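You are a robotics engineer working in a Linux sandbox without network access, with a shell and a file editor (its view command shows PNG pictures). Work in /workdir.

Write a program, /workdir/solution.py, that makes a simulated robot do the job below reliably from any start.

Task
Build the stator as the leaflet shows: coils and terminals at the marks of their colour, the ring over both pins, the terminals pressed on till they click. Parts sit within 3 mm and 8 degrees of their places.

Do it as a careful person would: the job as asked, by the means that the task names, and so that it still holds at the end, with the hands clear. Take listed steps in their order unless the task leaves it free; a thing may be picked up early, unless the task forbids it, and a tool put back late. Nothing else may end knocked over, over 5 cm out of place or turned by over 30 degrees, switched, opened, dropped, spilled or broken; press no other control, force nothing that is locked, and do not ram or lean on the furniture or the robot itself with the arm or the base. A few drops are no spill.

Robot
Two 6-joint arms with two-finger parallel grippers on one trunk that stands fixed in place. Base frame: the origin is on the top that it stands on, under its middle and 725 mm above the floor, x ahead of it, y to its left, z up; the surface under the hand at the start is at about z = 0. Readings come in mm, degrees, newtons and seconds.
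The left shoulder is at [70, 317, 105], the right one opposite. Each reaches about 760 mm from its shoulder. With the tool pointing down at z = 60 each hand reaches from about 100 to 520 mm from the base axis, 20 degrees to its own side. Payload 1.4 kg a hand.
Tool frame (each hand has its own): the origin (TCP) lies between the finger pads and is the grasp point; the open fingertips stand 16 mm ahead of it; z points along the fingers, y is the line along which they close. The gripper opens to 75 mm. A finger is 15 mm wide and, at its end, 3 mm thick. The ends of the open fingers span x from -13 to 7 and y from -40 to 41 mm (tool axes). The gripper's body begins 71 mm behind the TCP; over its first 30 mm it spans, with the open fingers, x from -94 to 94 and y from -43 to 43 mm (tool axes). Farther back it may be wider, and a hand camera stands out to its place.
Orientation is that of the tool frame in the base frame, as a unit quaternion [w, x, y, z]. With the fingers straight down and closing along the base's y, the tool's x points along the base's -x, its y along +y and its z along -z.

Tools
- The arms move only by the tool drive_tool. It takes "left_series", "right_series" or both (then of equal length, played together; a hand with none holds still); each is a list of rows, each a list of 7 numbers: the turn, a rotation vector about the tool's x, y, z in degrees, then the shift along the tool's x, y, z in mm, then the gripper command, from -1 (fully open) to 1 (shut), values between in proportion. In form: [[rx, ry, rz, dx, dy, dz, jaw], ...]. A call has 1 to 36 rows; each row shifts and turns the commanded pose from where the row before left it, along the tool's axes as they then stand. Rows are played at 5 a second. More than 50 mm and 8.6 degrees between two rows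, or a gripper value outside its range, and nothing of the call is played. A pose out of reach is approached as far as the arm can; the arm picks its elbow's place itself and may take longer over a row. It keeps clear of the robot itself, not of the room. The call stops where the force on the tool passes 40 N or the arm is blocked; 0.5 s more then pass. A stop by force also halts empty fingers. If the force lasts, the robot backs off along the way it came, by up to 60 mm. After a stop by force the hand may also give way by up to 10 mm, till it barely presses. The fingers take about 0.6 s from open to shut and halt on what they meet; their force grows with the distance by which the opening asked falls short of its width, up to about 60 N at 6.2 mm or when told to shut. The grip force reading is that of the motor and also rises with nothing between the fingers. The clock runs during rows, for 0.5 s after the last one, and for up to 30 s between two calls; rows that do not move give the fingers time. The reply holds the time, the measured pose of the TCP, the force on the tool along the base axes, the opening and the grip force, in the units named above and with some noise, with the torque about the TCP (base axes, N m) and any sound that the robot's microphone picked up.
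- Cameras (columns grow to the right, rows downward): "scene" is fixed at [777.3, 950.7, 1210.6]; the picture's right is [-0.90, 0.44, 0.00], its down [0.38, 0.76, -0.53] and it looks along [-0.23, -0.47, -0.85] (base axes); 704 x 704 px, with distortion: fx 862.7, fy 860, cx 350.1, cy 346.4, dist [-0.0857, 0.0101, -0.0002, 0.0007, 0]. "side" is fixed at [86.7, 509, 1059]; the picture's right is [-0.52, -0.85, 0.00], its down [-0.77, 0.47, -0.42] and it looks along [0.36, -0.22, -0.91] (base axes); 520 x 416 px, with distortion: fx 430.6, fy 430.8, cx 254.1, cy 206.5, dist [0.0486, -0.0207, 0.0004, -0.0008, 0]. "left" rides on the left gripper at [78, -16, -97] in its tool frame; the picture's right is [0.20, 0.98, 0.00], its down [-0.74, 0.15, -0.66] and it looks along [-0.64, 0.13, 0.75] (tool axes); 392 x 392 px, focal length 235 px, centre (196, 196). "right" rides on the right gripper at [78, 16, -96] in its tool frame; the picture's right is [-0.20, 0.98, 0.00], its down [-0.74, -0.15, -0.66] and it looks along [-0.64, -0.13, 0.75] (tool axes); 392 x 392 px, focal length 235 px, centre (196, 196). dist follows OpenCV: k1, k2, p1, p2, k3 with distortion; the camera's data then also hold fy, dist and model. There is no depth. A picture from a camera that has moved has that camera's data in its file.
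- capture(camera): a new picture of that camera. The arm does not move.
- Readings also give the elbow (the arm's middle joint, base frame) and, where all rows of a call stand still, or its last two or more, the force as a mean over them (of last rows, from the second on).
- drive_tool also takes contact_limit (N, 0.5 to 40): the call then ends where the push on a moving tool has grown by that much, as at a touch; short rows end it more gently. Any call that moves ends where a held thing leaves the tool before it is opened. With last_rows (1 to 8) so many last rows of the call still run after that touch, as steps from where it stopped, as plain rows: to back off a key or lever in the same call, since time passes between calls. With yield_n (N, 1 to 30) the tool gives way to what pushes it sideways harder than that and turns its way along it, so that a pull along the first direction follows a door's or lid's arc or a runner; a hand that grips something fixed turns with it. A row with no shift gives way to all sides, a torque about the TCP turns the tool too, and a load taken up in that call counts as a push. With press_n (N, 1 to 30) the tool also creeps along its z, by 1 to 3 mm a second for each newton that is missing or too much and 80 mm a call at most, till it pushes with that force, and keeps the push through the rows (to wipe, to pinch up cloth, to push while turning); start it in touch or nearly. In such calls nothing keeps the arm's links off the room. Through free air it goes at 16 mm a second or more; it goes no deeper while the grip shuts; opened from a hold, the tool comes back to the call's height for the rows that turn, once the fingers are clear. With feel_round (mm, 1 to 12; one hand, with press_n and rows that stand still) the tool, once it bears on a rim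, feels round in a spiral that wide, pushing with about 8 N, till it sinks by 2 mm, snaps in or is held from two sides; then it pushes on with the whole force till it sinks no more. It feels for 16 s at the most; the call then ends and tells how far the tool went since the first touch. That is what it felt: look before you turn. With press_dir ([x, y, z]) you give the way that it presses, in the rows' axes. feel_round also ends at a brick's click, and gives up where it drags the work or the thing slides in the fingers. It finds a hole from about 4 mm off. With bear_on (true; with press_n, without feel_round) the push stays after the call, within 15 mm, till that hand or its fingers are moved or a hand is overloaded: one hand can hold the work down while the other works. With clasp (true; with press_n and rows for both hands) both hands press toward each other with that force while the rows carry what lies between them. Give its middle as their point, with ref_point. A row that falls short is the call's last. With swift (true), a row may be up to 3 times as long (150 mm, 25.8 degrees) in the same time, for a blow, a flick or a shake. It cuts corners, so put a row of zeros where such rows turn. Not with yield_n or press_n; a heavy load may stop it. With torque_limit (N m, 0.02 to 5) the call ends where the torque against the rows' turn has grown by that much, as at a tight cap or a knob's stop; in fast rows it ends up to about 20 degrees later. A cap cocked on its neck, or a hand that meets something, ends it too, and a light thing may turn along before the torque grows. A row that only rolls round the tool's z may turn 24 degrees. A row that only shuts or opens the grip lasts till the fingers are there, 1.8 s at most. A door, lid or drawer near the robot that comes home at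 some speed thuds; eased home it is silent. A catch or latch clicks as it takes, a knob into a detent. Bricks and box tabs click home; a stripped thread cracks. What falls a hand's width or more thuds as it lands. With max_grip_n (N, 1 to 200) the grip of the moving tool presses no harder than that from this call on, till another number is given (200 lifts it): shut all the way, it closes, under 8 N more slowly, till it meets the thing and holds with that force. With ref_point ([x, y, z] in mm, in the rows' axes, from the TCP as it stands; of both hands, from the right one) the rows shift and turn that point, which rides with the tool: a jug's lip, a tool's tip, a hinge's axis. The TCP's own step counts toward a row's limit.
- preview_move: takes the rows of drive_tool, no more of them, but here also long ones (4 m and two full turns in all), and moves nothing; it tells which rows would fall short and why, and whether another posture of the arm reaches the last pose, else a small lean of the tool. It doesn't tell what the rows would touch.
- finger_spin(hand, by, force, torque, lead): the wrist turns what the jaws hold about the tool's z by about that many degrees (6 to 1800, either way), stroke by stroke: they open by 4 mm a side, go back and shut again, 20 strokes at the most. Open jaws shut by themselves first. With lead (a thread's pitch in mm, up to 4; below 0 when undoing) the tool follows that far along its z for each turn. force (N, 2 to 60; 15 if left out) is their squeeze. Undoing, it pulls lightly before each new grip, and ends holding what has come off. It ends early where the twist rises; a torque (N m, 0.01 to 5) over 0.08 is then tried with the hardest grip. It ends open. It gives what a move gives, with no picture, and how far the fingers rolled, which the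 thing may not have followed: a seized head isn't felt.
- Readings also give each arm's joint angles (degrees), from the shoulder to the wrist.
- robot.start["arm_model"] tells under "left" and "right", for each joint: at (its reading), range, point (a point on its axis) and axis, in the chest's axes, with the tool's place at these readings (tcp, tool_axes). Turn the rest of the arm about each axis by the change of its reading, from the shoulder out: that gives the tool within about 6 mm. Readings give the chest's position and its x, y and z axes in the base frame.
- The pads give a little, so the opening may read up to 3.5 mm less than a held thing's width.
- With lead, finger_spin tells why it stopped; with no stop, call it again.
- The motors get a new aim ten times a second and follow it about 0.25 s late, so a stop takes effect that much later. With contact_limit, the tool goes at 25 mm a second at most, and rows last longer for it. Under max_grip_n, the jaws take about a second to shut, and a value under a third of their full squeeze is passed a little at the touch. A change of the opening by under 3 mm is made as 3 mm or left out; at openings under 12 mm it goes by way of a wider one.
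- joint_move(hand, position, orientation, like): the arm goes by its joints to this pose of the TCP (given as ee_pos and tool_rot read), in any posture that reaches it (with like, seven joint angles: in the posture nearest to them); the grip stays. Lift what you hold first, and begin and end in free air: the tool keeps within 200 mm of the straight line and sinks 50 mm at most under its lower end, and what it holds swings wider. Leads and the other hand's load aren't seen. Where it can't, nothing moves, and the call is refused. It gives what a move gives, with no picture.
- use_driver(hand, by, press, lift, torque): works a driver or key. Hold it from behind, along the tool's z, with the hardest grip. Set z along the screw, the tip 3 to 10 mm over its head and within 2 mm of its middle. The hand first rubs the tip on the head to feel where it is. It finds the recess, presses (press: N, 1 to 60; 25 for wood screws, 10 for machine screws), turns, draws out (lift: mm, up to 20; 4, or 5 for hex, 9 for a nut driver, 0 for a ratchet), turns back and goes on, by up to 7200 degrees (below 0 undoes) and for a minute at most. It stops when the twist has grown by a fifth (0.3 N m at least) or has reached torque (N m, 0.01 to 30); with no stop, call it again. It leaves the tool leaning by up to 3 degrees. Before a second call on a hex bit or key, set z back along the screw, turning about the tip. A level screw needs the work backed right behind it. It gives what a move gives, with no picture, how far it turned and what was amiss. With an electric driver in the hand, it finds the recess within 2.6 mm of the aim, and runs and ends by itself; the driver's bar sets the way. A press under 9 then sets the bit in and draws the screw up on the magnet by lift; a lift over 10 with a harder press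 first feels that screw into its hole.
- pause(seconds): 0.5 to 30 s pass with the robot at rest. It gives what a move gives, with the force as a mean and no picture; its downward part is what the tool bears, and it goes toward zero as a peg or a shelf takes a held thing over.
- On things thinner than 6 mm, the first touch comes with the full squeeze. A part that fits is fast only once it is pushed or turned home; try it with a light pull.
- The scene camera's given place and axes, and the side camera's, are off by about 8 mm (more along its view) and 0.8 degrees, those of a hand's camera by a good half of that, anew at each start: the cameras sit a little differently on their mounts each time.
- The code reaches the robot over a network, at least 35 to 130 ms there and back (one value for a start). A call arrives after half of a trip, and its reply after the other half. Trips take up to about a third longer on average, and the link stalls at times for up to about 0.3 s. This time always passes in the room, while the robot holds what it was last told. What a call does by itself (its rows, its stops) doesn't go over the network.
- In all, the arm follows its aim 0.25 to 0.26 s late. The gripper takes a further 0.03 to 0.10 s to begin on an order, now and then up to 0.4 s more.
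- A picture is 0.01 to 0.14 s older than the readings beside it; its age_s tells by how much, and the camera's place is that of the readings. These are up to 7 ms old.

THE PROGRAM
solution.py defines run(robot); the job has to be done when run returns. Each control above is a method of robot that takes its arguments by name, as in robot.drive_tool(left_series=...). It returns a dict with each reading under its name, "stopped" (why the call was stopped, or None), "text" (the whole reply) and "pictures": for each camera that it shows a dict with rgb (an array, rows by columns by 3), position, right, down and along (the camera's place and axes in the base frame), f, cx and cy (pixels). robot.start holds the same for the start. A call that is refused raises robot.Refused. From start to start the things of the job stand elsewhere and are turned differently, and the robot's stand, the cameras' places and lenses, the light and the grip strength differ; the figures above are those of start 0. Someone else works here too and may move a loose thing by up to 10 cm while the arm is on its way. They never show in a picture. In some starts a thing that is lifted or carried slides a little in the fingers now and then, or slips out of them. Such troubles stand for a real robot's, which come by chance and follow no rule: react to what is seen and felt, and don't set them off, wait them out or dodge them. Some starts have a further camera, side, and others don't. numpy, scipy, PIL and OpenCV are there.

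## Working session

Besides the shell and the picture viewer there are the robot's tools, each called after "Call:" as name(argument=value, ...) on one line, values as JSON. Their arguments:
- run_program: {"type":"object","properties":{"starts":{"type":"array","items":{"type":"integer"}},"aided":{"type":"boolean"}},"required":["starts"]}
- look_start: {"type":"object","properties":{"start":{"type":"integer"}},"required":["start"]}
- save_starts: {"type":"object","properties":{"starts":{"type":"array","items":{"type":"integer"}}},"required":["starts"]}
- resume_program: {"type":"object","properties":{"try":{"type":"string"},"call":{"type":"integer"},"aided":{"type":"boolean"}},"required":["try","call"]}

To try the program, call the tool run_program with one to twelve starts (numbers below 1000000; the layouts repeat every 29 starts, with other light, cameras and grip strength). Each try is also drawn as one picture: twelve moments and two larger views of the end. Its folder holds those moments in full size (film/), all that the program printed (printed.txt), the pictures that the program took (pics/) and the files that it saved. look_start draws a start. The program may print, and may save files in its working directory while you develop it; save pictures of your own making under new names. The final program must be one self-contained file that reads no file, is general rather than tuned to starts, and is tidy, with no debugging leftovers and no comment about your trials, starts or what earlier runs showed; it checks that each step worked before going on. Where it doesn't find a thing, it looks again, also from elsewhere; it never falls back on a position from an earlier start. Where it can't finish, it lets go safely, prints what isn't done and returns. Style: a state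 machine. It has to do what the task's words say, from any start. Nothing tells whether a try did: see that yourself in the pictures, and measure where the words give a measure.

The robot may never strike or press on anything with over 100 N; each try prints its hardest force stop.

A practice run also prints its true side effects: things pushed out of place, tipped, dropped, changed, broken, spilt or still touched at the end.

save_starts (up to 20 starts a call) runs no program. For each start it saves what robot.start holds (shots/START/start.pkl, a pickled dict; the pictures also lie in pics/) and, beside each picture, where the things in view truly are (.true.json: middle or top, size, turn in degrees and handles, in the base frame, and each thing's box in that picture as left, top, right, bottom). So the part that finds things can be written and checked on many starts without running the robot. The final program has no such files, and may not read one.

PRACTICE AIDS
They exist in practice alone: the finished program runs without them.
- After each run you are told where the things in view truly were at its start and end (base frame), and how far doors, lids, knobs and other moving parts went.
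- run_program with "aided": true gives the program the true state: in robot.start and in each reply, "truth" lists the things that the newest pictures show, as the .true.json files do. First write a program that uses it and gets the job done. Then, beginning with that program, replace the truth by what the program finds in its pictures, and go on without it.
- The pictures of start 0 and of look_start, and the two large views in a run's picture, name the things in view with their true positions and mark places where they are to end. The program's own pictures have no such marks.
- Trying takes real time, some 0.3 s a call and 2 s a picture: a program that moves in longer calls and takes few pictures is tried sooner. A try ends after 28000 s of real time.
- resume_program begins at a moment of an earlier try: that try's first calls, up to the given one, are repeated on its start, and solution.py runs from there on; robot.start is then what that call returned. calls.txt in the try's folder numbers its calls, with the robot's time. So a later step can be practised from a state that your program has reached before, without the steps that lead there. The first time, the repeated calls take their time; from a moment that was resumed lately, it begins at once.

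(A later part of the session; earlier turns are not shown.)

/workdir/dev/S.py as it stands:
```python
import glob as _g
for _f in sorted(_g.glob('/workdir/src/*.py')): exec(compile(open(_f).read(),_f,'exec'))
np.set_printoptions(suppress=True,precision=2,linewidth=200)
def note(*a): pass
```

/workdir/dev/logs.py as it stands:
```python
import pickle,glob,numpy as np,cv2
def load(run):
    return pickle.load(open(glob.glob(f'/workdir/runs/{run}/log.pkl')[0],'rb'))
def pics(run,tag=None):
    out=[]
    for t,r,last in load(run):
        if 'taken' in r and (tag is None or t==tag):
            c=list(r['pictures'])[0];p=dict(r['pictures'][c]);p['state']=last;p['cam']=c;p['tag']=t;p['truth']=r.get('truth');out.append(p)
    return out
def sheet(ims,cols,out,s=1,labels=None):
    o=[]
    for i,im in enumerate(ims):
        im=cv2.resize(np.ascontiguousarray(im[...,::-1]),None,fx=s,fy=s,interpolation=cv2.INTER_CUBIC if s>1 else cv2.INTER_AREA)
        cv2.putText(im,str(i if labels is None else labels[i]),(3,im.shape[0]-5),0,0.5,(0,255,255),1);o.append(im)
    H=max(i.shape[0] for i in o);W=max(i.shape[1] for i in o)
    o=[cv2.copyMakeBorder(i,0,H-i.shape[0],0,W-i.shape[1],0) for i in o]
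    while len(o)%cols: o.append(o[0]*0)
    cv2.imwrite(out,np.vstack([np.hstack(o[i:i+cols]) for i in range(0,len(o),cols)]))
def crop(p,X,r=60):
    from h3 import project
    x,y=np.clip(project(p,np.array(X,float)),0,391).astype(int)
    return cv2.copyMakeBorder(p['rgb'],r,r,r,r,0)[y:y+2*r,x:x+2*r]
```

Call:
run_program(starts=[0,3])

```text
start 0: the program ran to its end; ended at 825 s after 424 calls; force stops 0; side effects: none; picture: runs/018_start0/film.png
truly, at the start (base frame, mm): red coil middle [561.0, 357.0, 31.0], turned -138.0 degrees; red coil middle [329.0, 60.0, 26.0], turned 68.0 degrees; yellow coil middle [508.0, 310.0, 31.0], turned -138.0 degrees; yellow coil middle [236.0, 152.0, 26.0], turned -135.0 degrees; blue coil middle [527.0, 394.0, 31.0], turned -138.0 degrees; blue coil middle [235.0, -16.0, 26.0], turned -165.0 degrees; red coil middle [103.0, 109.0, 31.0], turned -136.0 degrees; red coil middle [356.0, 447.0, 26.0], turned 112.0 degrees; yellow coil middle [137.0, 73.0, 31.0], turned -136.0 degrees; yellow coil middle [594.0, 319.0, 31.0], turned -138.0 degrees; blue coil middle [188.0, 121.0, 31.0], turned -136.0 degrees; blue coil middle [542.0, 273.0, 31.0], turned -138.0 degrees; connection ring middle [679.0, 470.0, 13.0], turned -90.0 degrees; red terminal middle [186.0, -57.0, 8.0], turned -178.0 degrees; yellow terminal middle [108.0, -88.0, 8.0], turned -98.0 degrees; blue terminal middle [341.0, -110.0, 8.0], turned -56.0 degrees
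truly, at the end (base frame, mm): red coil middle [354.0, 147.0, 46.0], turned -105.0 degrees; red coil middle [405.0, 236.0, 46.0], turned 44.0 degrees; yellow coil middle [381.0, 147.0, 46.0], turned -75.0 degrees; yellow coil middle [330.0, 235.0, 46.0], turned 135.0 degrees; blue coil middle [152.0, 352.0, 13.0], turned 35.0 degrees; blue coil middle [317.0, 211.0, 46.0], turned 165.0 degrees; red coil middle [330.0, 161.0, 46.0], turned -135.0 degrees; red coil middle [381.0, 248.0, 46.0], turned 75.0 degrees; yellow coil middle [404.0, 161.0, 46.0], turned -45.0 degrees; yellow coil middle [354.0, 249.0, 46.0], turned 104.0 degrees; blue coil middle [418.0, 184.0, 46.0], turned -15.0 degrees; blue coil middle [551.0, 266.0, 33.0], turned -141.0 degrees; connection ring middle [679.0, 470.0, 13.0], turned -90.0 degrees; red terminal middle [186.0, -57.0, 8.0], turned -178.0 degrees; yellow terminal middle [108.0, -88.0, 8.0], turned -98.0 degrees; blue terminal middle [341.0, -110.0, 8.0], turned -56.0 degrees

start 3: the program ran to its end; ended at 948 s after 456 calls; force stops 2, the hardest at 52 N; side effects: none; picture: runs/018_start3/film.png
truly, at the start (base frame, mm): red coil middle [281.0, -66.0, 31.0], turned -88.0 degrees; red coil middle [386.0, -473.0, 31.0], turned -76.0 degrees; yellow coil middle [283.0, -136.0, 31.0], turned -88.0 degrees; yellow coil middle [290.0, -498.0, 31.0], turned -76.0 degrees; blue coil middle [231.0, -67.0, 31.0], turned -88.0 degrees; blue coil middle [404.0, -541.0, 31.0], turned -76.0 degrees; red coil middle [151.0, -456.0, 26.0], turned -168.0 degrees; red coil middle [233.0, -137.0, 31.0], turned -88.0 degrees; yellow coil middle [355.0, -554.0, 31.0], turned -76.0 degrees; yellow coil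 middle [427.0, -44.0, 26.0], turned 89.0 degrees; blue coil middle [338.0, -486.0, 31.0], turned -76.0 degrees; blue coil middle [426.0, -151.0, 26.0], turned 1.0 degrees; connection ring middle [363.0, 209.0, 13.0], turned -81.0 degrees; red terminal middle [63.0, -544.0, 8.0], turned -1.0 degrees; yellow terminal middle [339.0, -717.0, 8.0], turned 30.0 degrees; blue terminal middle [403.0, -659.0, 8.0], turned 11.0 degrees
truly, at the end (base frame, mm): red coil middle [294.0, -255.0, 46.0], turned 120.0 degrees; red coil middle [321.0, -248.0, 46.0], turned 90.0 degrees; yellow coil middle [268.0, -300.0, 46.0], turned -179.0 degrees; yellow coil middle [373.0, -300.0, 46.0], turned 0.0 degrees; blue coil middle [294.0, -346.0, 46.0], turned -120.0 degrees; blue coil middle [366.0, -275.0, 46.0], turned 30.0 degrees; red coil middle [320.0, -353.0, 46.0], turned -91.0 degrees; red coil middle [346.0, -346.0, 46.0], turned -60.0 degrees; yellow coil middle [366.0, -326.0, 46.0], turned -30.0 degrees; yellow coil middle [275.0, -273.0, 46.0], turned 151.0 degrees; blue coil middle [275.0, -326.0, 46.0], turned -149.0 degrees; blue coil middle [406.0, -165.0, 23.0], turned 73.0 degrees; connection ring middle [363.0, 209.0, 13.0], turned -81.0 degrees; red terminal middle [63.0, -544.0, 8.0], turned -1.0 degrees; yellow terminal middle [339.0, -717.0, 8.0], turned 30.0 degrees; blue terminal middle [403.0, -659.0, 8.0], turned 11.0 degrees
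```

```bash
cd /workdir; for r in 018_start0 018_start3; do echo == $r; grep -E "PRINT|STOPPED|Trace|Error|end real|felt|survey" runs/$r/log.txt | cut -c1-200; done
```

```text
== 018_start0
[29 56s p14] STATE survey
[33 73s p17] survey [108.  84.   0.] 17
[35 81s p18] survey [532. 396.   0.] 16
[109 212s p39] STOPPED stopped in row 5 (left hand): the force on the tool changed by as much as was asked; the commanded pose now li [0.1 0.9 0.4]
[189 347s p61] STOPPED stopped in row 5 (left hand): the force on the tool changed by as much as was asked; the commanded pose now li [-0.8 -0.5 -0.9]
[190 366s p61] felt [ 0.8  0.3 -0.9 -0.4  0.3 -1.2]
[197 380s p64] PRINT Trouble: the yellow coil isn't where it was.
[200 388s p65] PRINT Trouble: the yellow coil isn't where it was.
[201 392s p65] STATE survey
[205 396s p68] survey [588. 316.   0.] 20
[225 438s p73] STATE survey
[229 441s p76] survey [572. 268.   0.] 20
[239 461s p78] STOPPED stopped in row 6 (left hand): the held thing left the tool; the commanded pose is now the measured one [-1.   1.2 -0.4]
[239 461s p78] PRINT Trouble: the blue coil has slipped out.
[240 463s p78] STATE survey
[244 464s p81] survey [244. 196.   0.] 20
[268 509s p88] PRINT Trouble: the blue coil isn't where it was.
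[271 519s p89] PRINT Trouble: there is no way to take the blue coil.
[284 546s p92] STOPPED stopped in row 5 (left hand): the force on the tool changed by as much as was asked; the commanded pose now li [-0.6  0.6 -0.3]
[288 551s p93] STATE survey
[292 557s p96] survey [508. 420.   0.] 21
[322 622s p104] STOPPED stopped in row 4 (left hand): the force on the tool changed by as much as was asked; the commanded pose now li [1.2 0.4 0.8]
[327 630s p105] PRINT Trouble: the blue coil isn't where it was.
[350 674s p110] STOPPED stopped in row 5 (left hand): the force on the tool changed by as much as was asked; the commanded pose now li [0.1 0.2 0.3]
[364 702s p113] STOPPED stopped in row 22 (left hand): the held thing left the tool; the commanded pose is now the measured one [ 0.9 -0.6 -0.3]
[364 702s p113] PRINT Trouble: the blue coil has slipped out.
[365 704s p113] STATE survey
[369 706s p116] survey [388. 452.   0.] 21
[406 788s p124] STOPPED stopped in row 9 (left hand): the force on the tool changed by as much as was asked; the commanded pose now li [ 0.5 -0.4  0.9]
[411 796s p125] PRINT Trouble: there is no way to take the blue coil.
[414 802s p126] PRINT Trouble: there is no way to take the blue coil.
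[417 809s p127] PRINT Trouble: there is no way to take the blue coil.
[420 815s p128] PRINT Trouble: there is no way to take the blue coil.
[423 822s p129] PRINT Trouble: there is no way to take the blue coil.
[423 822s p129] PRINT Not done: 2 x blue coil not in place.
[423 822s p129] PRINT Not done: 1 x ring not in place.
[423 822s p129] PRINT Not done: 1 x yellow terminal not in place.
[423 822s p129] PRINT Not done: 1 x red terminal not in place.
[423 822s p129] PRINT Not done: 1 x blue terminal not in place.
[424 825s p129] end real 591 cpu 146
== 018_start3
[29 53s p14] STATE survey
[33 75s p17] survey [ 396. -668.    0.] 20
[34 85s p17] STOPPED stopped in row 15 (right hand): the force on the tool passed its limit at 52 N (the readings are from after th [0.5 0.9 1.7]
[34 85s p17] survey [340. 196.   0.] 20
[36 90s p18] survey [-52. -92.   0.] 20
[38 95s p19] survey [ -52. -364.    0.] 20
[40 102s p20] survey [ 420. -652.    0.] 17
[40 102s p20] survey [-44. 220.   0.] 17
[42 111s p21] survey [ -52. -516.    0.] 17
[44 116s p22] survey [ 468. -484.    0.] 16
[44 116s p22] survey [-52.  44.   0.] 16
[46 124s p23] survey [ 524. -172.    0.] 16
[48 127s p24] survey [252. -84.   0.] 16
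[49 133s p24] STOPPED stopped in row 7 (right hand): the force on the tool passed its limit at 40 N (the readings are from after the [-0.1 -0.5 -0.1]
[49 133s p24] survey [ 196. -516.    0.] 16
[51 137s p25] survey [ 324. -748.    0.] 18
[53 147s p26] survey [340. 188.   0.] 19
[103 235s p40] STOPPED stopped in row 5 (right hand): the force on the tool changed by as much as was asked; the commanded pose now l [-0.9 -0.1  0. ]
[136 292s p49] STOPPED stopped in row 5 (right hand): the force on the tool changed by as much as was asked; the commanded pose now l [ 1.7 -1.1 -0.1]
[303 577s p93] PRINT Trouble: the blue coil isn't where it was.
[306 586s p94] STATE survey
[310 590s p97] survey [ 420. -180.    0.] 19
[312 594s p98] survey [ 380. -524.    0.] 19
[314 597s p99] survey [ -44. -468.    0.] 19
[316 602s p100] survey [-52. -92.   0.] 19
[318 606s p101] survey [ 372. -316.    0.] 19
[320 610s p102] survey [ -68. -300.    0.] 18
[322 615s p103] survey [  28. -612.    0.] 18
[324 618s p104] survey [ 324. -652.    0.] 18
[326 622s p105] survey [444. -36.   0.] 18
[328 625s p106] survey [ 516. -492.    0.] 19
[331 636s p107] PRINT Trouble: the blue coil isn't where it was.
[332 638s p107] STATE survey
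[337 648s p110] survey [-52. -92.   0.] 18
[339 654s p111] survey [ -52. -364.    0.] 18
[341 660s p112] survey [ 428. -180.    0.] 18
[343 666s p113] survey [ 676. -668.    0.] 18
[346 676s p114] survey [-52. 220.   0.] 20
[349 688s p115] survey [ -44. -524.    0.] 20
[351 691s p116] survey [ 300. -388.    0.] 20
[353 693s p117] survey [ 548. -388.    0.] 20
[355 697s p118] survey [ 180. -140.    0.] 20
[357 701s p119] survey [ 316. -612.    0.] 20
[359 706s p120] survey [404.  28.   0.] 20
[359 706s p120] survey [ 628. -196.    0.] 20
[359 706s p120] survey [-44.  28.   0.] 20
[361 714s p121] survey [ 132. -564.    0.] 20
[363 722s p122] survey [172.  76.   0.] 20
[365 727s p123] survey [ 484. -564.    0.] 22
[367 731s p124] PRINT Trouble: the blue coil isn't where it was.
[368 735s p124] STATE survey
[372 737s p127] survey [ 564. -732.    0.] 20
[375 747s p128] survey [-52. -92.   0.] 20
[377 752s p129] survey [ -52. -372.    0.] 20
[379 758s p130] survey [ 428. -180.    0.] 20
[381 763s p131] survey [-52. 220.   0.] 20
[384 774s p132] survey [ -44. -524.    0.] 20
[386 777s p133] survey [ 300. -388.    0.] 20
[388 781s p134] survey [ 524. -844.    0.] 22
[388 781s p134] PRINT Trouble: there is no way to take the blue coil.
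[391 787s p135] STATE survey
[396 798s p138] survey [-52. -92.   0.] 21
[399 807s p139] survey [ 588. -684.    0.] 20
[401 814s p140] survey [ -52. -364.    0.] 20
[403 819s p141] survey [ 428. -180.    0.] 20
[405 825s p142] survey [-52. 220.   0.] 20
[408 836s p143] survey [ -44. -524.    0.] 20
[410 839s p144] survey [ 300. -388.    0.] 20
[412 841s p145] survey [ 548. -388.    0.] 20
[414 845s p146] survey [ 180. -140.    0.] 20
[416 849s p147] survey [ 292. -612.    0.] 20
[418 854s p148] survey [396.  28.   0.] 20
[418 854s p148] survey [ 628. -196.    0.] 20
[420 862s p149] survey [ 540. -780.    0.] 22
[420 862s p149] survey [-44.  28.   0.] 22
[422 869s p150] survey [ 684. -564.    0.] 22
[424 876s p151] survey [172.  84.   0.] 22
[424 876s p151] STATE survey
[428 879s p154] survey [-52. -92.   0.] 22
[430 885s p155] survey [ -52. -372.    0.] 22
[432 890s p156] survey [ 428. -188.    0.] 22
[434 896s p157] survey [-52. 220.   0.] 22
[437 906s p158] survey [ -44. -524.    0.] 22
[439 910s p159] survey [ 292. -388.    0.] 22
[441 912s p160] survey [ 548. -396.    0.] 22
[443 915s p161] survey [ 180. -140.    0.] 22
[445 920s p162] survey [ 332. -612.    0.] 22
[447 924s p163] survey [404.  20.   0.] 22
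[447 924s p163] survey [ 628. -196.    0.] 22
[447 924s p163] survey [-44.  28.   0.] 22
[449 931s p164] survey [ 540. -596.    0.] 22
[451 935s p165] survey [ 132. -580.    0.] 22
[453 941s p166] survey [180.  84.   0.] 22
[455 944s p167] survey [596. -36.   0.] 22
[455 944s p167] PRINT Not done: 1 x blue coil not in place.
[455 944s p167] PRINT Not done: 1 x ring not in place.
[455 944s p167] PRINT Not done: 1 x yellow terminal not in place.
[455 944s p167] PRINT Not done: 1 x red terminal not in place.
[455 944s p167] PRINT Not done: 1 x blue terminal not in place.
[456 948s p167] end real 650 cpu 167
```

```bash
cd /workdir; sed -n '/^\[191 /,/^\[275 /p' runs/018_start0/log.txt | grep -v settle | cut -c1-220; cat dev/pv.py dev/t2.py
```

```text
"""pv.py run i j k ... [scale] : sheet of captures"""
import sys,pickle,glob
from logs import sheet
def caps(run):
    L=pickle.load(open(glob.glob(f'/workdir/runs/{run}*/rec.pkl')[0],'rb'))
    return [list(r['pictures'].values())[0] for n,k,r in L if n=='capture']
if __name__=='__main__':
    C=caps(sys.argv[1]);ix=[]
    for a in sys.argv[3:]:
        ix+=list(range(int(a.split('-')[0]),min(len(C),int(a.split('-')[-1])+1)))
    s=float(sys.argv[2]);sheet([C[i-1]['rgb'] for i in ix],max(1,int(1600/392/s)),'/workdir/v/a.png',s,ix)
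from viz import *
import S,pickle,glob,sys
from logs import sheet
def load(run,snap='end'):
    d=glob.glob(f'/workdir/runs/{run}*')[0];job=pickle.load(open(glob.glob(d+f'/snap_{snap}*.pkl')[0],'rb'));L=pickle.load(open(d+'/rec.pkl','rb'))
    return job,L
def views(a,L):
    V=[None];width=75
    for n,k,r in L:
        if n=='capture':
            v=View(list(r['pictures'].values())[0])
            if k['camera']==a.side: v.joints,v.width=solve_joints(a.base,v.pose@inverse(a.mount)),width;a.placed(v)
            V.append(v)
        elif a.side+'_width' in r: width=r[a.side+'_width']
    return V
```

```bash
cd /workdir; cat src/d_view.py src/b_shape.py
```

```text
# ---------------------------------------------------------------------------------------------- pictures


class View:
    """A picture with its camera's pose, and the bodies known to stand in it as (shape, pose) pairs."""

    def __init__(self, picture, pose=None, bodies=()):
        self.rgb = np.asarray(picture["rgb"], np.float32)
        self.focal = np.array([picture["f"], picture.get("fy", picture["f"])])
        self.centre = np.array([picture["cx"], picture["cy"]]) - 0.5
        self.dist = np.array(picture.get("dist", np.zeros(5)), float)
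        self.pose = stated_pose(picture) if pose is None else pose
        self.bodies = list(bodies)

    def among(self, bodies):
        """The same view with further bodies in it."""
        view = copy.copy(self)
        view.likeness, view.bodies = self.likeness, self.bodies + list(bodies)
        return view

    def moved(self, motion):
        view = self.among([])
        view.pose, view.bodies = motion @ self.pose, [(shape, motion @ pose) for shape, pose in self.bodies]
        return view

    def project(self, points):
        local = apply(inverse(self.pose), points)
        flat = local[..., :2] / np.maximum(local[..., 2:], 1)
        square = np.minimum((flat ** 2).sum(-1, keepdims=True), 2)
        pixels = flat * (1 + square * (self.dist[0] + square * self.dist[1])) * self.focal + self.centre
        return np.where(local[..., 2:] > 1, pixels, -1e4)

    def rays(self, pixels):
        bent = flat = (np.asarray(pixels, float) - self.centre) / self.focal
        for _ in range(4 * self.dist.any()):
            square = (flat ** 2).sum(-1, keepdims=True)
            flat = bent / (1 + square * (self.dist[0] + square * self.dist[1]))
        rays = np.concatenate([flat, np.ones_like(flat[..., :1])], -1) @ self.pose[:3, :3].T
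        return rays / norm(rays, axis=-1, keepdims=True)

    def at_height(self, pixels, z):
        rays = self.rays(pixels)
        return self.pose[:3, 3] + rays * (z - self.pose[2, 3]) / np.minimum(rays[..., 2:], -1e-3)

    def inside(self, pixels, margin=0):
        return ((pixels >= margin) & (pixels <= np.array(self.rgb.shape[1::-1]) - 1 - margin)).all(-1)

    def cast(self, shape, pose, pixels):
        back = inverse(pose)
        return shape.cast(apply(back, self.pose[:3, 3]), self.rays(pixels) @ back[:3, :3].T)

    def scale(self, point):
        """Pixels to the mm at a point."""
        return self.focal[0] / max(apply(inverse(self.pose), point)[2], 1)

    def free_range(self, pixels):
        """How far each pixel sees before a known body is in the way."""
        ranges, rays = np.full(len(pixels), np.inf), self.rays(pixels)
        for shape, pose in self.bodies:
            back = inverse(pose)
            eye, local = apply(back, self.pose[:3, 3]), rays @ back[:3, :3].T
            near = np.flatnonzero(norm(np.cross(local, eye), axis=1) < shape.radius)
            if len(near):
                ranges[near] = np.minimum(ranges[near], shape.cast(eye, local[near])[0])
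        return ranges

    def uncovered(self, materials=range(NOTHING)):
        """For each pixel, 1 where no known block of these materials lies in it or next to it, else 0."""
        covered = np.zeros(self.rgb.shape[:2], np.uint8)
        for shape, pose in self.bodies:
            for corners, material in shape.blocks:
                pixels = self.project(apply(pose, corners)) if material in materials else np.zeros((0, 2))
                pixels = pixels[pixels[:, 0] != -1e4].clip(-3000, 3000)
                if len(pixels) > 2:
                    cv2.fillConvexPoly(covered, cv2.convexHull(np.int32(pixels.round())), 1)
        return np.float32(1 - cv2.dilate(covered, np.ones((7, 7))))

    def shows(self, points, margin=0):
        """Which points lie in the picture with nothing known before them."""
        pixels = self.project(points)
        seen = self.inside(pixels, margin)
        seen[seen] = self.free_range(pixels[seen]) > norm(points[seen] - self.pose[:3, 3], axis=1) - 2
        return seen

    @cached_property
    def likeness(self):
        """For each pixel, from 0 to 1, how much it looks like each material."""
        rgb = cv2.GaussianBlur(self.rgb, (0, 0), 0.5)
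        hue, _, value = np.moveaxis(cv2.cvtColor(rgb, cv2.COLOR_RGB2HSV), -1, 0)
        colour = (value - rgb.min(-1)) / (value + 12)

        def hues(middle, half, soft):
            return ramp(abs(wrap(hue - middle)), half + soft, half)

        green = ramp(np.log(cv2.GaussianBlur(rgb, (0, 0), 0.8) + 10) @ np.float32([-0.5, 1, -0.5]), 0.05, 0.1) * hues(130, 50, 20)
        usual = np.percentile(value[green > 0.5], 60) if (green > 0.5).sum() > 2000 else 140
        table = green * ramp(value, 0.5 * usual, 0.65 * usual)
        grey = ramp(colour, 0.38, 0.26) * (1 - table)
        return np.stack([hues(-2, 11, 6) * ramp(colour, 0.22, 0.38), hues(50, 9, 6) * ramp(colour, 0.26, 0.42),
                         hues(222, 14, 10) * ramp(colour, 0.18, 0.34), hues(26, 12, 6) * ramp(colour, 0.25, 0.4),
                         grey, grey * ramp(value, 170, 110), hues(42, 18, 10) * ramp(colour, 0.1, 0.25), table,
                         np.ones_like(hue)], -1).astype(np.float32)


def stated_pose(picture):
    pose = shift(picture["position"])
    pose[:3, :3] = Rotation.from_matrix(np.transpose([picture["right"], picture["down"], picture["along"]])).as_matrix()
    return pose


def sample(image, pixels):
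    pixels = np.asarray(pixels, np.float32)
    return cv2.remap(image, pixels[..., 0], pixels[..., 1], cv2.INTER_LINEAR)


def visible_edges(view, shape, pose):
    """The edge points of a shape that the view shows: place, pixel, normal in the picture, material on either side."""
    points, directions, first, second, own = np.moveaxis(shape.edges, 1, 0)
    eye = apply(inverse(pose), view.pose[:3, 3])
    facing = [((eye - points) * normals).sum(1) > 0 for normals in (first, second)]
    keep = ((facing[0] != facing[1]) | (facing[0] & ((first * second).sum(1) < 0.8))) & ~np.isin(own[:, 0], (COPPER, BRASS))
    points, directions = points[keep], directions[keep]
    pixels = view.project(apply(pose, points))
    along = view.project(apply(pose, points + 0.1 * directions)) - pixels
    length = norm(along, axis=1) / 0.1
    keep = view.inside(pixels, 4) & (length > 0.1)
    points, pixels, length = points[keep], pixels[keep], length[keep]
    normals = along[keep][:, ::-1] * [-10, 10] / length[:, None]
    ranges = norm(points - eye, axis=1)
    slack = 0.02 * ranges
    sides = [view.cast(shape, pose, pixels + side * 0.4 * normals) for side in (-1, 1)]
    (range0, material0, normal0), (range1, material1, normal1) = sides
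    nearest = np.minimum(range0, range1)
    keep = (abs(nearest - ranges) < slack) & ((material0 != material1) | ((normal0 * normal1).sum(1) < 0.8)
                                              | (np.maximum(range0, range1) > nearest + 6))
    for side in (-2, 2):
        keep[keep] = view.free_range((pixels + side * normals)[keep]) > (ranges - slack)[keep]
    return points[keep], pixels[keep], normals[keep], np.c_[material0, material1][keep], (length * shape.spacing)[keep]


def measure_edges(view, shape, pose, reach):
    """Finds the picture's edge within reach pixels of each visible edge point: point, normal, place on it, weight."""
    points, pixels, normals, materials, lengths = visible_edges(view, shape, pose)
    if not len(points):
        return points, normals, np.zeros(0), np.zeros(0), 0.0
    steps = np.arange(-reach - 1.5, reach + 1.6, 0.5)
    line = pixels[:, None] + steps[:, None] * normals[:, None]
    sideways = 0.8 * normals[:, None, ::-1] * [-1, 1]
    profile = sum(sample(view.rgb, line + side * sideways) for side in (-1, 0, 1)) / 3
    slope = norm(profile[:, 2:] - profile[:, :-2], axis=-1)[:, 1:-1]
    looks = np.concatenate([sample(np.ascontiguousarray(view.likeness[..., k:k + 3]), line) for k in (0, 3, 6)], -1)
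    index = np.arange(len(points))
    before, after = looks[index, :-6, materials[:, 0]], looks[index, 6:, materials[:, 1]]
    agreement = (0.1 + before) * (0.1 + after)
    for side, (own, beyond) in enumerate(((0, np.s_[6:]), (1, np.s_[:-6]))):
        coloured = (materials[:, own] <= BLUE) & (materials[:, 1 - side] != materials[:, own])
        agreement[coloured] *= 1.1 - 0.8 * looks[index, beyond, materials[:, own]][coloured]
    peaks = (slope[:, 1:-1] >= slope[:, :-2]) & (slope[:, 1:-1] > slope[:, 2:])
    contrast = slope[:, 1:-1] / (profile[:, 3:-3].mean(-1) + 30)
    quality = peaks * agreement * contrast ** 2 / (contrast ** 2 + 0.2 ** 2)
    best = (quality * np.exp(-0.5 * (steps[3:-3] / reach) ** 2)).argmax(1)
    low, middle, high = (slope[index, best + k] for k in range(3))
    offset = steps[3:-3][best] + 0.25 * np.clip((low - high) / np.minimum(low - 2 * middle + high, -1e-3), -1, 1)
    spans = np.minimum(lengths / 2, 1)
    return points, normals, (pixels * normals).sum(1) + offset, np.minimum(quality[index, best], 1) * spans, spans.sum()


def fit_pose(shots, pose, sigma, reaches=(5, 3, 2, 1.5), prior=None):
    """Refines a pose by the edges in shots, which are (view, shape) pairs; sigma says how far it may lie from prior.

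    Returns the pose, the share of the expected edges that were found on it, and their length in pixels.
    """
    prior = pose if prior is None else prior
    stiffness = np.diag(1 / np.asarray(sigma, float) ** 2)
    share = length = 0.0
    for reach in reaches:
        found = [(view, *measure_edges(view, shape, pose, reach)) for view, shape in shots]
        expected = sum(item[-1] for item in found)
        if expected < 5:
            return pose, 0.0, 0.0
        for scale in reach * np.array([0.7, 0.4, 0.3, 0.3]):
            matrix, pull, length = stiffness.copy(), stiffness @ difference(prior, pose), 0.0
            for view, points, normals, places, weights, _ in found:
                world = apply(pose, points)
                local = apply(inverse(view.pose), world)
                errors = places - (view.project(world) * normals).sum(1)
                scaled = normals * view.focal / local[:, 2:]
                gradient = np.c_[scaled, -(scaled * local[:, :2]).sum(1) / local[:, 2]] @ view.pose[:3, :3].T
                jacobian = np.c_[gradient, np.radians(np.cross(world - pose[:3, 3], gradient))]
                trust = weights / (1 + (errors / scale) ** 2) ** 2 / max(0.7, scale) ** 2
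                matrix += jacobian.T @ (jacobian * trust[:, None])
                pull += jacobian.T @ (trust * errors)
                length += weights @ np.exp(-0.5 * (errors / 0.7) ** 2)
            pose = nudge(pose, np.linalg.solve(matrix, pull))
        share = length / expected
    return pose, share, 2 * length


MATERIAL_WEIGHTS = np.array([1, 1, 1, 0.6, 0.4, 0.4, 0.6, 0, 0])


def match(view, shape, poses, reach):
    """Slides a shape's picture about by up to reach mm, for each of several poses at one place.

    Returns (score, pose) pairs, the best first. The score is the area in mm2 that looks as it should.
    """
    place = poses[0][:3, 3]
    scale = view.scale(place)
    step = np.clip(shape.radius * scale / 13, 1, 4)
    half, spare = int(1.15 * shape.radius * scale / step) + 1, int(reach * scale / step) + 1
    middle = view.project(place)
    span = np.arange(-half - spare, half + spare + 1) * step
    window = middle + grid(span, span)
    pixels = window[spare:-spare, spare:-spare]
    clear = view.free_range(window.reshape(-1, 2)).reshape(window.shape[:2]) > norm(place - view.pose[:3, 3]) - 10
    looks = {}
    for material in np.unique(shape.materials):
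        likeness = sample(cv2.GaussianBlur(view.likeness[..., material], (0, 0), step / 2.5), window)
        looks[material] = np.float32((2 * likeness - 0.8) * MATERIAL_WEIGHTS[material] * (clear & view.inside(window)))
    found = []
    for pose in poses:
        materials = view.cast(shape, pose, pixels.reshape(-1, 2))[1].reshape(pixels.shape[:2])
        scores = sum(cv2.matchTemplate(look, np.float32(materials == material), cv2.TM_CCORR) for material, look in looks.items())
        row, column = np.unravel_index(scores.argmax(), scores.shape)
        ray = view.rays(middle + step * (np.array([column, row]) - spare))
        offset = place - view.pose[:3, 3]
        distance = offset[2] / ray[2] if ray[2] < -0.4 else norm(offset)
        found.append((scores.max() * (step / scale) ** 2, shift(distance * ray - offset) @ pose))
    return sorted(found, key=lambda item: -item[0])


def colour_agreement(view, shape, pose):
    """The share of a shape's visible coloured faces that look their colour."""
    span = np.linspace(-1, 1, 61) * 1.15 * shape.radius * view.scale(pose[:3, 3])
    pixels = (view.project(pose[:3, 3]) + grid(span, span)).reshape(-1, 2)
    pixels = pixels[view.inside(pixels)]
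    ranges, materials, _ = view.cast(shape, pose, pixels)
    keep = materials <= BLUE
    keep[keep] = view.free_range(pixels[keep]) > ranges[keep] - 2
    columns, rows = pixels[keep].round().astype(int).T
    return view.likeness[rows, columns, materials[keep]].sum() / (keep.sum() + 3)
# ---------------------------------------------------------------------------------------------- shapes

RED, YELLOW, BLUE, COPPER, GREY, DARK, BRASS, TABLE, NOTHING = range(9)
COLOURS = {RED: "red", YELLOW: "yellow", BLUE: "blue"}


class Shape:
    """A rigid body made of convex blocks, each given by its corners and its material."""

    def __init__(self, blocks, spacing=1.5):
        self.blocks = [(np.asarray(corners, float), material) for corners, material in blocks]
        self.spacing = spacing
        self.materials = np.array([material for _, material in blocks])
        self.corners = np.vstack([corners for corners, _ in self.blocks])
        self.radius = norm(self.corners, axis=1).max()
        self.hulls = [ConvexHull(corners) for corners, _ in self.blocks]
        faces = [np.unique(hull.equations.round(4) + 0.0, axis=0) for hull in self.hulls]
        most = max(map(len, faces))
        self.planes = np.array([np.resize(planes, (most, 4)) for planes in faces], np.float32)
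        self.middles = np.array([(corners.min(0) + corners.max(0)) / 2 for corners, _ in self.blocks])
        self.radii = np.array([norm(corners - middle, axis=1).max() for (corners, _), middle in zip(self.blocks, self.middles)])

    @cached_property
    def edges(self):
        """Points along the edges that lie in no other block, with the edge's direction, its faces' normals and its material."""
        rows = []
        for (corners, material), hull in zip(self.blocks, self.hulls):
            for face, neighbours in enumerate(hull.neighbors):
                for opposite, other in enumerate(neighbours):
                    normals = hull.equations[[face, other], :3]
                    if other > face and normals[0] @ normals[1] < 0.9999:
                        a, b = corners[np.delete(hull.simplices[face], opposite)]
                        count = max(1, round(norm(b - a) / self.spacing))
                        rows += [[a + (b - a) * (k + 0.5) / count, (b - a) / norm(b - a), *normals, [material] * 3] for k in range(count)]
        rows = np.array(rows)
        return rows[self.distance(rows[:, 0]) > -0.05]

    def distance(self, points):
        """How far the points lie outside the body at least; below zero inside it."""
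        heights = points.astype(np.float32) @ self.planes[..., :3].reshape(-1, 3).T + self.planes[..., 3].ravel()
        return heights.reshape(len(points), *self.planes.shape[:2]).max(2).min(1)

    def cast(self, origin, rays):
        """Range, material and normal where each unit ray first meets the body."""
        ranges, materials, normals = np.full(len(rays), np.inf), np.full(len(rays), NOTHING), np.zeros((len(rays), 3))
        offsets = self.middles - origin
        ray, block = np.nonzero(rays @ offsets.T > np.sqrt(np.maximum((offsets ** 2).sum(1) - self.radii ** 2, 0)))
        planes = self.planes[block]
        slope = np.einsum("nfk,nk->nf", planes[..., :3], rays[ray].astype(np.float32))
        slope[slope == 0] = 1e-9
        crossing = -(self.planes[..., :3] @ origin + self.planes[..., 3]).astype(np.float32)[block] / slope
        entries = np.where(slope < 0, crossing, -np.inf)
        entry = entries.max(1)
        hits = np.flatnonzero((entry > 0) & (entry < np.where(slope > 0, crossing, np.inf).min(1)))
        hits = hits[np.argsort(-entry[hits])]
        ranges[ray[hits]] = entry[hits]
        materials[ray[hits]] = self.materials[block[hits]]
        normals[ray[hits]] = planes[hits, entries[hits].argmax(1), :3]
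        return ranges, materials, normals


def prism(outline, low, high):
    return [[x, y, z] for x, y in outline for z in (low, high)]


def box(x0, x1, y0, y1, z0, z1):
    return prism(itertools.product((x0, x1), (y0, y1)), z0, z1)


def mirrored(outline):
    """An outline together with its mirror image in y; points on the axis are kept once."""
    return [*outline, *((x, -y) for x, y in outline if y)]


def cylinder(radius, low, high, centre=(0, 0), sides=16):
    return prism([polar(radius, 360 * k / sides)[:2] + centre[:2] for k in range(sides)], low, high)


def annulus(inner, outer, low, high, material, sides=36):
    angles = np.linspace(0, 360, sides + 1)
    return [(prism([polar(radius, angle)[:2] for radius in (inner, outer) for angle in pair], low, high), material)
            for pair in zip(angles, angles[1:])]
```

```bash
cd /workdir; awk -F'[][ ]' '$2>=190 && $2<=272' runs/018_start0/log.txt | grep -v -E "settle|lower" | cut -c1-200; rm -f v/a.png; cd dev; python3 pv.py 018_start0 1 63-65 68 73-73 76-78
```

```text
[190 366s p61] felt [ 0.8  0.3 -0.9 -0.4  0.3 -1.2]
[192 369s p61] STATE check_seat
[193 369s p62] MEASURE yellow coil [0.1 0.1 0.4 0.7 1.6 0.2] [70, 68, 0, 0, 0, 0]
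[193 369s p62] STATE fetch
[195 373s p63] take yellow coil [591.9 320.8  30. ] [0. 0. 1.] -138.71 202.22 grasp 19 None 6.33 [  21.1   -7.9   24.    39.2  -30.7 -145.2]
[197 380s p64] PRINT Trouble: the yellow coil isn't where it was.
[197 380s p64] STATE recover
[198 383s p64] STATE fetch
[200 388s p65] PRINT Trouble: the yellow coil isn't where it was.
[200 388s p65] STATE recover
[201 392s p65] STATE search
[201 392s p65] STATE survey
[205 396s p68] survey [588. 316.   0.] 20
[205 396s p68] STATE fetch
[205 396s p68] take yellow coil [581.4 321.8  25.8] [-0.1  0.   1. ] -151.74 33.71 grasp 14 0 4.08 [  20.1   35.4  -14.2   14.4   18.4 -138.4]
[207 404s p69] take yellow coil [576.6 324.4  26.3] [-0.1  0.   1. ] -155.33 32.07 grasp 14 0 2.18 [-5.2  3.3  0.4 -1.3 -1.3 -3.7]
[212 417s p69] shut 17.60 60.3 [1.5 0.5 0.7]
[214 418s p70] hold 159.40 [11.7  0.7 -6.1 -1.3 11.5  0.5] 17.60
[214 418s p70] in hand [10.2  0.7  0.1 -1.3 11.5  0.5]
[214 418s p70] STATE insert_coil
[216 422s p71] hold 101.26 [-0.4  0.1  0.1 -0.2 -0.7  0. ] 17.60
[216 422s p71] housing [ 0.4 -0.9 -0.1 -0.1 -0.  -0.2]
[221 432s p72] hold 75.94 [ 0.3 -0.2 -0.5  0.   0.1  0.3] 17.60
[221 432s p72] housing [ 0.2 -1.  -0.  -0.2  0.1 -0.1]
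[221 432s p72] lined up [-0.4  0.4 35.9 -0.1 -0.  -0.6]
[222 434s p72] in [ 0.6 -0.8  9.5 -0.7  0.1 -0.2]
[224 438s p72] STATE check_seat
[225 438s p73] MEASURE yellow coil [-0.2 -0.1 -0.4  0.   0.4 -0.4] [115, 92, 26, 0, 0, 0]
[225 438s p73] STATE search
[225 438s p73] STATE survey
[229 441s p76] survey [572. 268.   0.] 20
[229 441s p76] STATE fetch
[229 441s p76] take blue coil [184.2 121.8  31.4] [ 0. -0.  1.] -136.39 146.25 grasp 13 0 0.62 [-361.9 -170.2   -9.2   24.   -20.8 -142.4]
[231 449s p77] take blue coil [184.7 121.1  31.3] [0. 0. 1.] -136.09 132.66 grasp 13 0 -1.00 [ 0.2 -0.3 -0.1 -0.7 -0.6  0.3]
[236 457s p77] shut 18.00 59.9 [-1.1  0.5  0.2]
[238 459s p78] hold 137.85 [-0.6 -0.1 -0.6 -0.  -0.3  0.4] 18.00
[238 459s p78] in hand [-1.6 -0.1 -1.  -0.  -0.3  0.4]
[238 459s p78] STATE insert_coil
[239 461s p78] STOPPED stopped in row 6 (left hand): the held thing left the tool; the commanded pose is now the measured one [-1.   1.2 -0.4]
[239 461s p78] PRINT Trouble: the blue coil has slipped out.
[239 461s p78] STATE recover
[240 463s p78] STATE search
[240 463s p78] STATE survey
[244 464s p81] survey [244. 196.   0.] 20
[244 464s p81] STATE fetch
[246 468s p82] take blue coil [231.3 -15.6  25.6] [-0.  0.  1.] -164.98 85.88 grasp 13 0 0.55 [ 26.8  22.8  29.2 -18.3  10.3  61. ]
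[248 472s p83] take blue coil [232.3 -16.4  25.7] [0. 0. 1.] -164.51 114.86 grasp 13 0 -1.00 [ 1.6 -0.5  0.  -0.4  1.   0.5]
[252 479s p83] shut 18.00 59.7 [ 1.2 -0.6  3. ]
[254 481s p84] hold 140.00 [ 0.2  0.1 -2.7 -0.3 -0.2  0.8] 18.00
[254 481s p84] in hand [ 0.6  0.1 -2.2 -0.3 -0.2  0.8]
[254 481s p84] STATE insert_coil
[256 484s p85] hold 40.96 [ 0.1 -0.  -0.   0.1 -0.2 -0.2] 18.00
[256 484s p85] housing [ 0.3  0.8  0.4 -0.1  0.   0.1]
[261 493s p86] hold 34.36 [ 0.3 -0.1  0.4  0.3  2.  -0.2] 18.00
[261 493s p86] housing [ 0.6 -0.1  0.5 -0.2  0.   0. ]
[262 496s p86] lined up [-0.3 -0.1 33.3 -0.1 -0.   0.1]
[263 498s p86] in [ 0.3  1.   5.   0.1  0.3 -0. ]
[265 501s p86] STATE check_seat
[266 501s p87] MEASURE blue coil [ 0.1  0.2  0.1 -0.6 -0.  -0.1] [44, 44, 0, 0, 0, 0]
[266 501s p87] STATE fetch
[266 501s p87] take blue coil [525.7 395.9  29.7] [-0. -0.  1.] -138.07 167.82 grasp 14 2 2.52 [ 208.3  190.3  -18.7    3.6  -13.4 -122.9]
[268 509s p88] PRINT Trouble: the blue coil isn't where it was.
[268 509s p88] STATE recover
[269 513s p88] STATE fetch
[269 513s p88] take blue coil [554.3 263.3  30.5] [0.1 0.  1. ] -143.35 30.09 grasp 19 None 6.14 [  29.8 -128.8  -45.8  -32.3   51.3  166.2]
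[271 519s p89] PRINT Trouble: there is no way to take the blue coil.
[271 519s p89] STATE recover
[272 523s p89] STATE fetch
[272 523s p89] take blue coil [203.  206.   24.5] [ 0.1  1.  -0.1] 165.05 41.42 grasp 0 None 8.53 [-341.5  -40.7  -67.5   -0.7   79.5  113. ]
```

View /workdir/v/a.png

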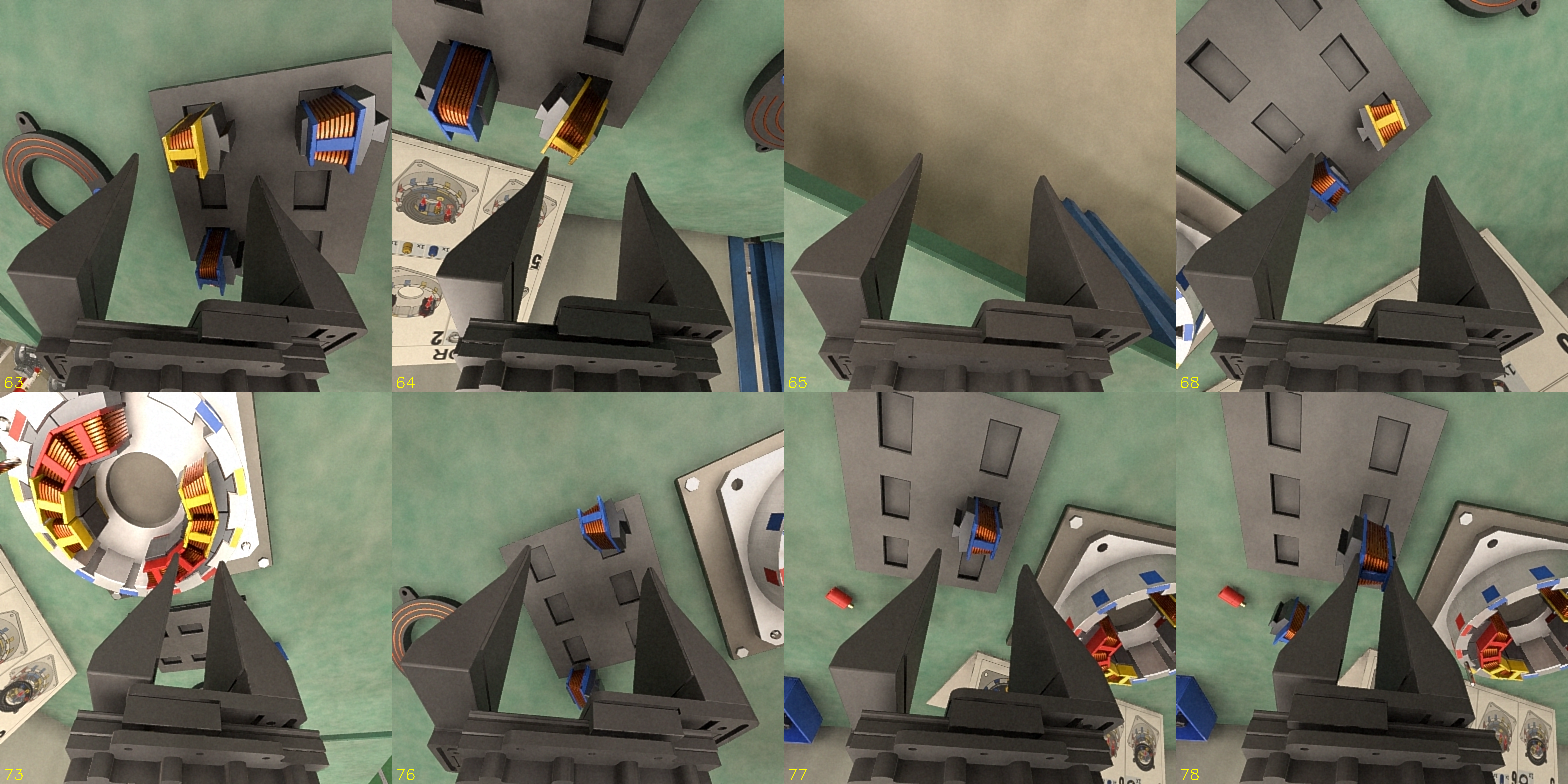

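```bash
cd /workdir/dev; cat viz.py logs.py rec.py truth.py; ls ../runs/018_start0 | head -80 | tr '\n' ' '
```

```text
from S import *
def overlay(view,items,s=4,r=None,centre=None):
    im=cv2.resize(np.clip((view.rgb/255)**0.8*255,0,255).astype(np.uint8),None,fx=s,fy=s,interpolation=cv2.INTER_CUBIC)
    for shape,pose in items:
        _,px,*_=visible_edges(view,shape,pose)
        for u in px: cv2.circle(im,tuple(((u+.5)*s*4-2).astype(int)),3,(0,255,255),-1,cv2.LINE_AA,2)
    if r:
        c=view.project(items[0][1][:3,3] if centre is None else centre);x,y=(np.clip(c,0,391)*s).astype(int);R=int(r*s)
        im=cv2.copyMakeBorder(im,R,R,R,R,0)[y:y+2*R,x:x+2*R]
    return im
def fitdims(make,d0,shots,free,sigma,rounds=(3,2,2,1.5,1.5),wprior=0.3,verbose=True):
    """shots: list of dict(views=[(view,arg)],pose,prior); make(dims,arg)->blocks"""
    d=dict(d0)
    for reach in rounds:
        H=np.diag(np.full(len(free),wprior**2));g=H@np.array([d0[k]-d[k] for k in free]);tot=[]
        cache={}
        def get(arg):
            if arg not in cache:
                sh=Shape(make(d,arg));dv=[]
                for k in free:
                    e=dict(d);e[k]+=0.01;dv.append([(np.array(b[0],float)-a[0])/0.01 for a,b in zip(sh.blocks,make(e,arg))])
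                # per-edge-sample derivative
                P=[];D=[]
                for bi,((c,_),hull) in enumerate(zip(sh.blocks,sh.hulls)):
                    for face,nb in enumerate(hull.neighbors):
                        for opp,other in enumerate(nb):
                            n=hull.equations[[face,other],:3]
                            if other>face and n[0]@n[1]<0.9999:
                                i,j=np.delete(hull.simplices[face],opp);cnt=max(1,round(norm(c[j]-c[i])/sh.spacing))
                                for k in range(cnt):
                                    t=(k+.5)/cnt;P.append(c[i]+(c[j]-c[i])*t);D.append([v[bi][i]*(1-t)+v[bi][j]*t for v in dv])
                from scipy.spatial import cKDTree
                cache[arg]=(sh,cKDTree(P),np.array(D))
            return cache[arg]
        for s in shots:
            s['pose'],share,L=fit_pose([(v,get(a)[0]) for v,a in s['views']],s['pose'],s.get('sigma',sigma),(reach,),s['prior']);s['share']=share
            if share<0.25: continue
            n=6+len(free);M=np.zeros((n,n));b=np.zeros(n);M[:6,:6]=np.diag(1/np.array(s.get('sigma',sigma),float)**2);b[:6]=M[:6,:6]@difference(s['prior'],s['pose']);pose=s['pose']
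            for view,a in s['views']:
                sh,tree,D=get(a);pts,nm,pl,w,_=measure_edges(view,sh,pose,reach)
                if not len(pts): continue
                W=apply(pose,pts);l=apply(inverse(view.pose),W);e=pl-(view.project(W)*nm).sum(1);sc=nm*view.focal/l[:,2:]
                gr=np.c_[sc,-(sc*l[:,:2]).sum(1)/l[:,2]]@view.pose[:3,:3].T
                J=np.c_[gr,np.radians(np.cross(W-pose[:3,3],gr)),np.einsum('nfk,nk->nf',D[tree.query(pts)[1]],gr@pose[:3,:3])]
                t=w/(1+(e/(reach*.5))**2)**2/0.5;M+=J.T@(J*t[:,None]);b+=J.T@(t*e)
            K=M[6:,:6]@np.linalg.inv(M[:6,:6]);H+=M[6:,6:]-K@M[:6,6:];g+=b[6:]-K@b[:6];tot.append(share)
        x=np.linalg.solve(H,g)*1.3
        for k,v in zip(free,x): d[k]+=v
    sd=np.sqrt(np.diag(np.linalg.inv(H)))
    if verbose: print(len(tot),'/',len(shots),'share %.2f'%np.mean(tot),' '.join('%s=%.2f(%.2f)'%(k,d[k],s) for k,s in zip(free,sd)))
    return d
import pickle,glob,numpy as np,cv2
def load(run):
    return pickle.load(open(glob.glob(f'/workdir/runs/{run}/log.pkl')[0],'rb'))
def pics(run,tag=None):
    out=[]
    for t,r,last in load(run):
        if 'taken' in r and (tag is None or t==tag):
            c=list(r['pictures'])[0];p=dict(r['pictures'][c]);p['state']=last;p['cam']=c;p['tag']=t;p['truth']=r.get('truth');out.append(p)
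    return out
def sheet(ims,cols,out,s=1,labels=None):
    o=[]
    for i,im in enumerate(ims):
        im=cv2.resize(np.ascontiguousarray(im[...,::-1]),None,fx=s,fy=s,interpolation=cv2.INTER_CUBIC if s>1 else cv2.INTER_AREA)
        cv2.putText(im,str(i if labels is None else labels[i]),(3,im.shape[0]-5),0,0.5,(0,255,255),1);o.append(im)
    H=max(i.shape[0] for i in o);W=max(i.shape[1] for i in o)
    o=[cv2.copyMakeBorder(i,0,H-i.shape[0],0,W-i.shape[1],0) for i in o]
    while len(o)%cols: o.append(o[0]*0)
    cv2.imwrite(out,np.vstack([np.hstack(o[i:i+cols]) for i in range(0,len(o),cols)]))
def crop(p,X,r=60):
    from h3 import project
    x,y=np.clip(project(p,np.array(X,float)),0,391).astype(int)
    return cv2.copyMakeBorder(p['rgb'],r,r,r,r,0)[y:y+2*r,x:x+2*r]
import pickle,time,traceback,sys
class Rec:
    """records every call"""
    def __init__(s,robot): s._r=robot;s.start=robot.start;s.Refused=robot.Refused;s.log=[('start',{},robot.start)]
    def __getattr__(s,n):
        f=getattr(s._r,n)
        def g(**kw):
            r=f(**kw);s.log.append((n,kw,r));return r
        return g
    def save(s): pickle.dump(s.log,open('rec.pkl','wb'))
def extra(r): return [l for l in r['text'].split('\n') if not l.startswith(('time_s','left_','right_','chest')) and 'joints allow' not in l]
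import json,glob,pickle,numpy as np
def things(i):
    T={}
    for f in glob.glob(f'/workdir/shots/{i}/pics/*.true.json'):
        for t in json.load(open(f))['things']:
            T[(t['name'],tuple(t['centre']))]=t
    return [T[k] for k in sorted(T)]
def start(i): return pickle.load(open(f'/workdir/shots/{i}/start.pkl','rb'))
calls.txt film film.png log.txt pics printed.txt rec.pkl snap_105_set_down.pkl snap_113_choose.pkl snap_113_fetch.pkl snap_120_insert_coil.pkl snap_131_choose.pkl snap_131_fetch.pkl snap_142_insert_coil.pkl snap_151_choose.pkl snap_151_fetch.pkl snap_161_insert_coil.pkl snap_172_choose.pkl snap_172_fetch.pkl snap_180_insert_coil.pkl snap_193_choose.pkl snap_193_fetch.pkl snap_198_choose.pkl snap_198_fetch.pkl snap_201_choose.pkl snap_205_choose.pkl snap_205_fetch.pkl snap_214_insert_coil.pkl snap_225_choose.pkl snap_229_choose.pkl snap_229_fetch.pkl snap_238_insert_coil.pkl snap_240_choose.pkl snap_244_choose.pkl snap_244_fetch.pkl snap_254_insert_coil.pkl snap_266_choose.pkl snap_266_fetch.pkl snap_269_choose.pkl snap_269_fetch.pkl snap_272_choose.pkl snap_272_fetch.pkl snap_280_set_down.pkl snap_288_choose.pkl snap_292_choose.pkl snap_292_fetch.pkl snap_300_insert_coil.pkl snap_312_choose.pkl snap_312_fetch.pkl snap_325_choose.pkl snap_325_fetch.pkl snap_328_choose.pkl snap_328_fetch.pkl snap_336_choose.pkl snap_336_fetch.pkl snap_346_set_down.pkl snap_354_choose.pkl snap_354_fetch.pkl snap_35_choose.pkl snap_35_fetch.pkl snap_363_set_down.pkl snap_365_choose.pkl snap_369_choose.pkl snap_369_fetch.pkl snap_379_choose.pkl snap_379_fetch.pkl snap_389_choose.pkl snap_389_fetch.pkl snap_399_choose.pkl snap_399_fetch.pkl snap_409_choose.pkl snap_409_fetch.pkl snap_412_choose.pkl snap_412_fetch.pkl snap_415_choose.pkl snap_415_fetch.pkl snap_418_choose.pkl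 snap_418_fetch.pkl snap_421_choose.pkl snap_421_fetch.pkl 
```

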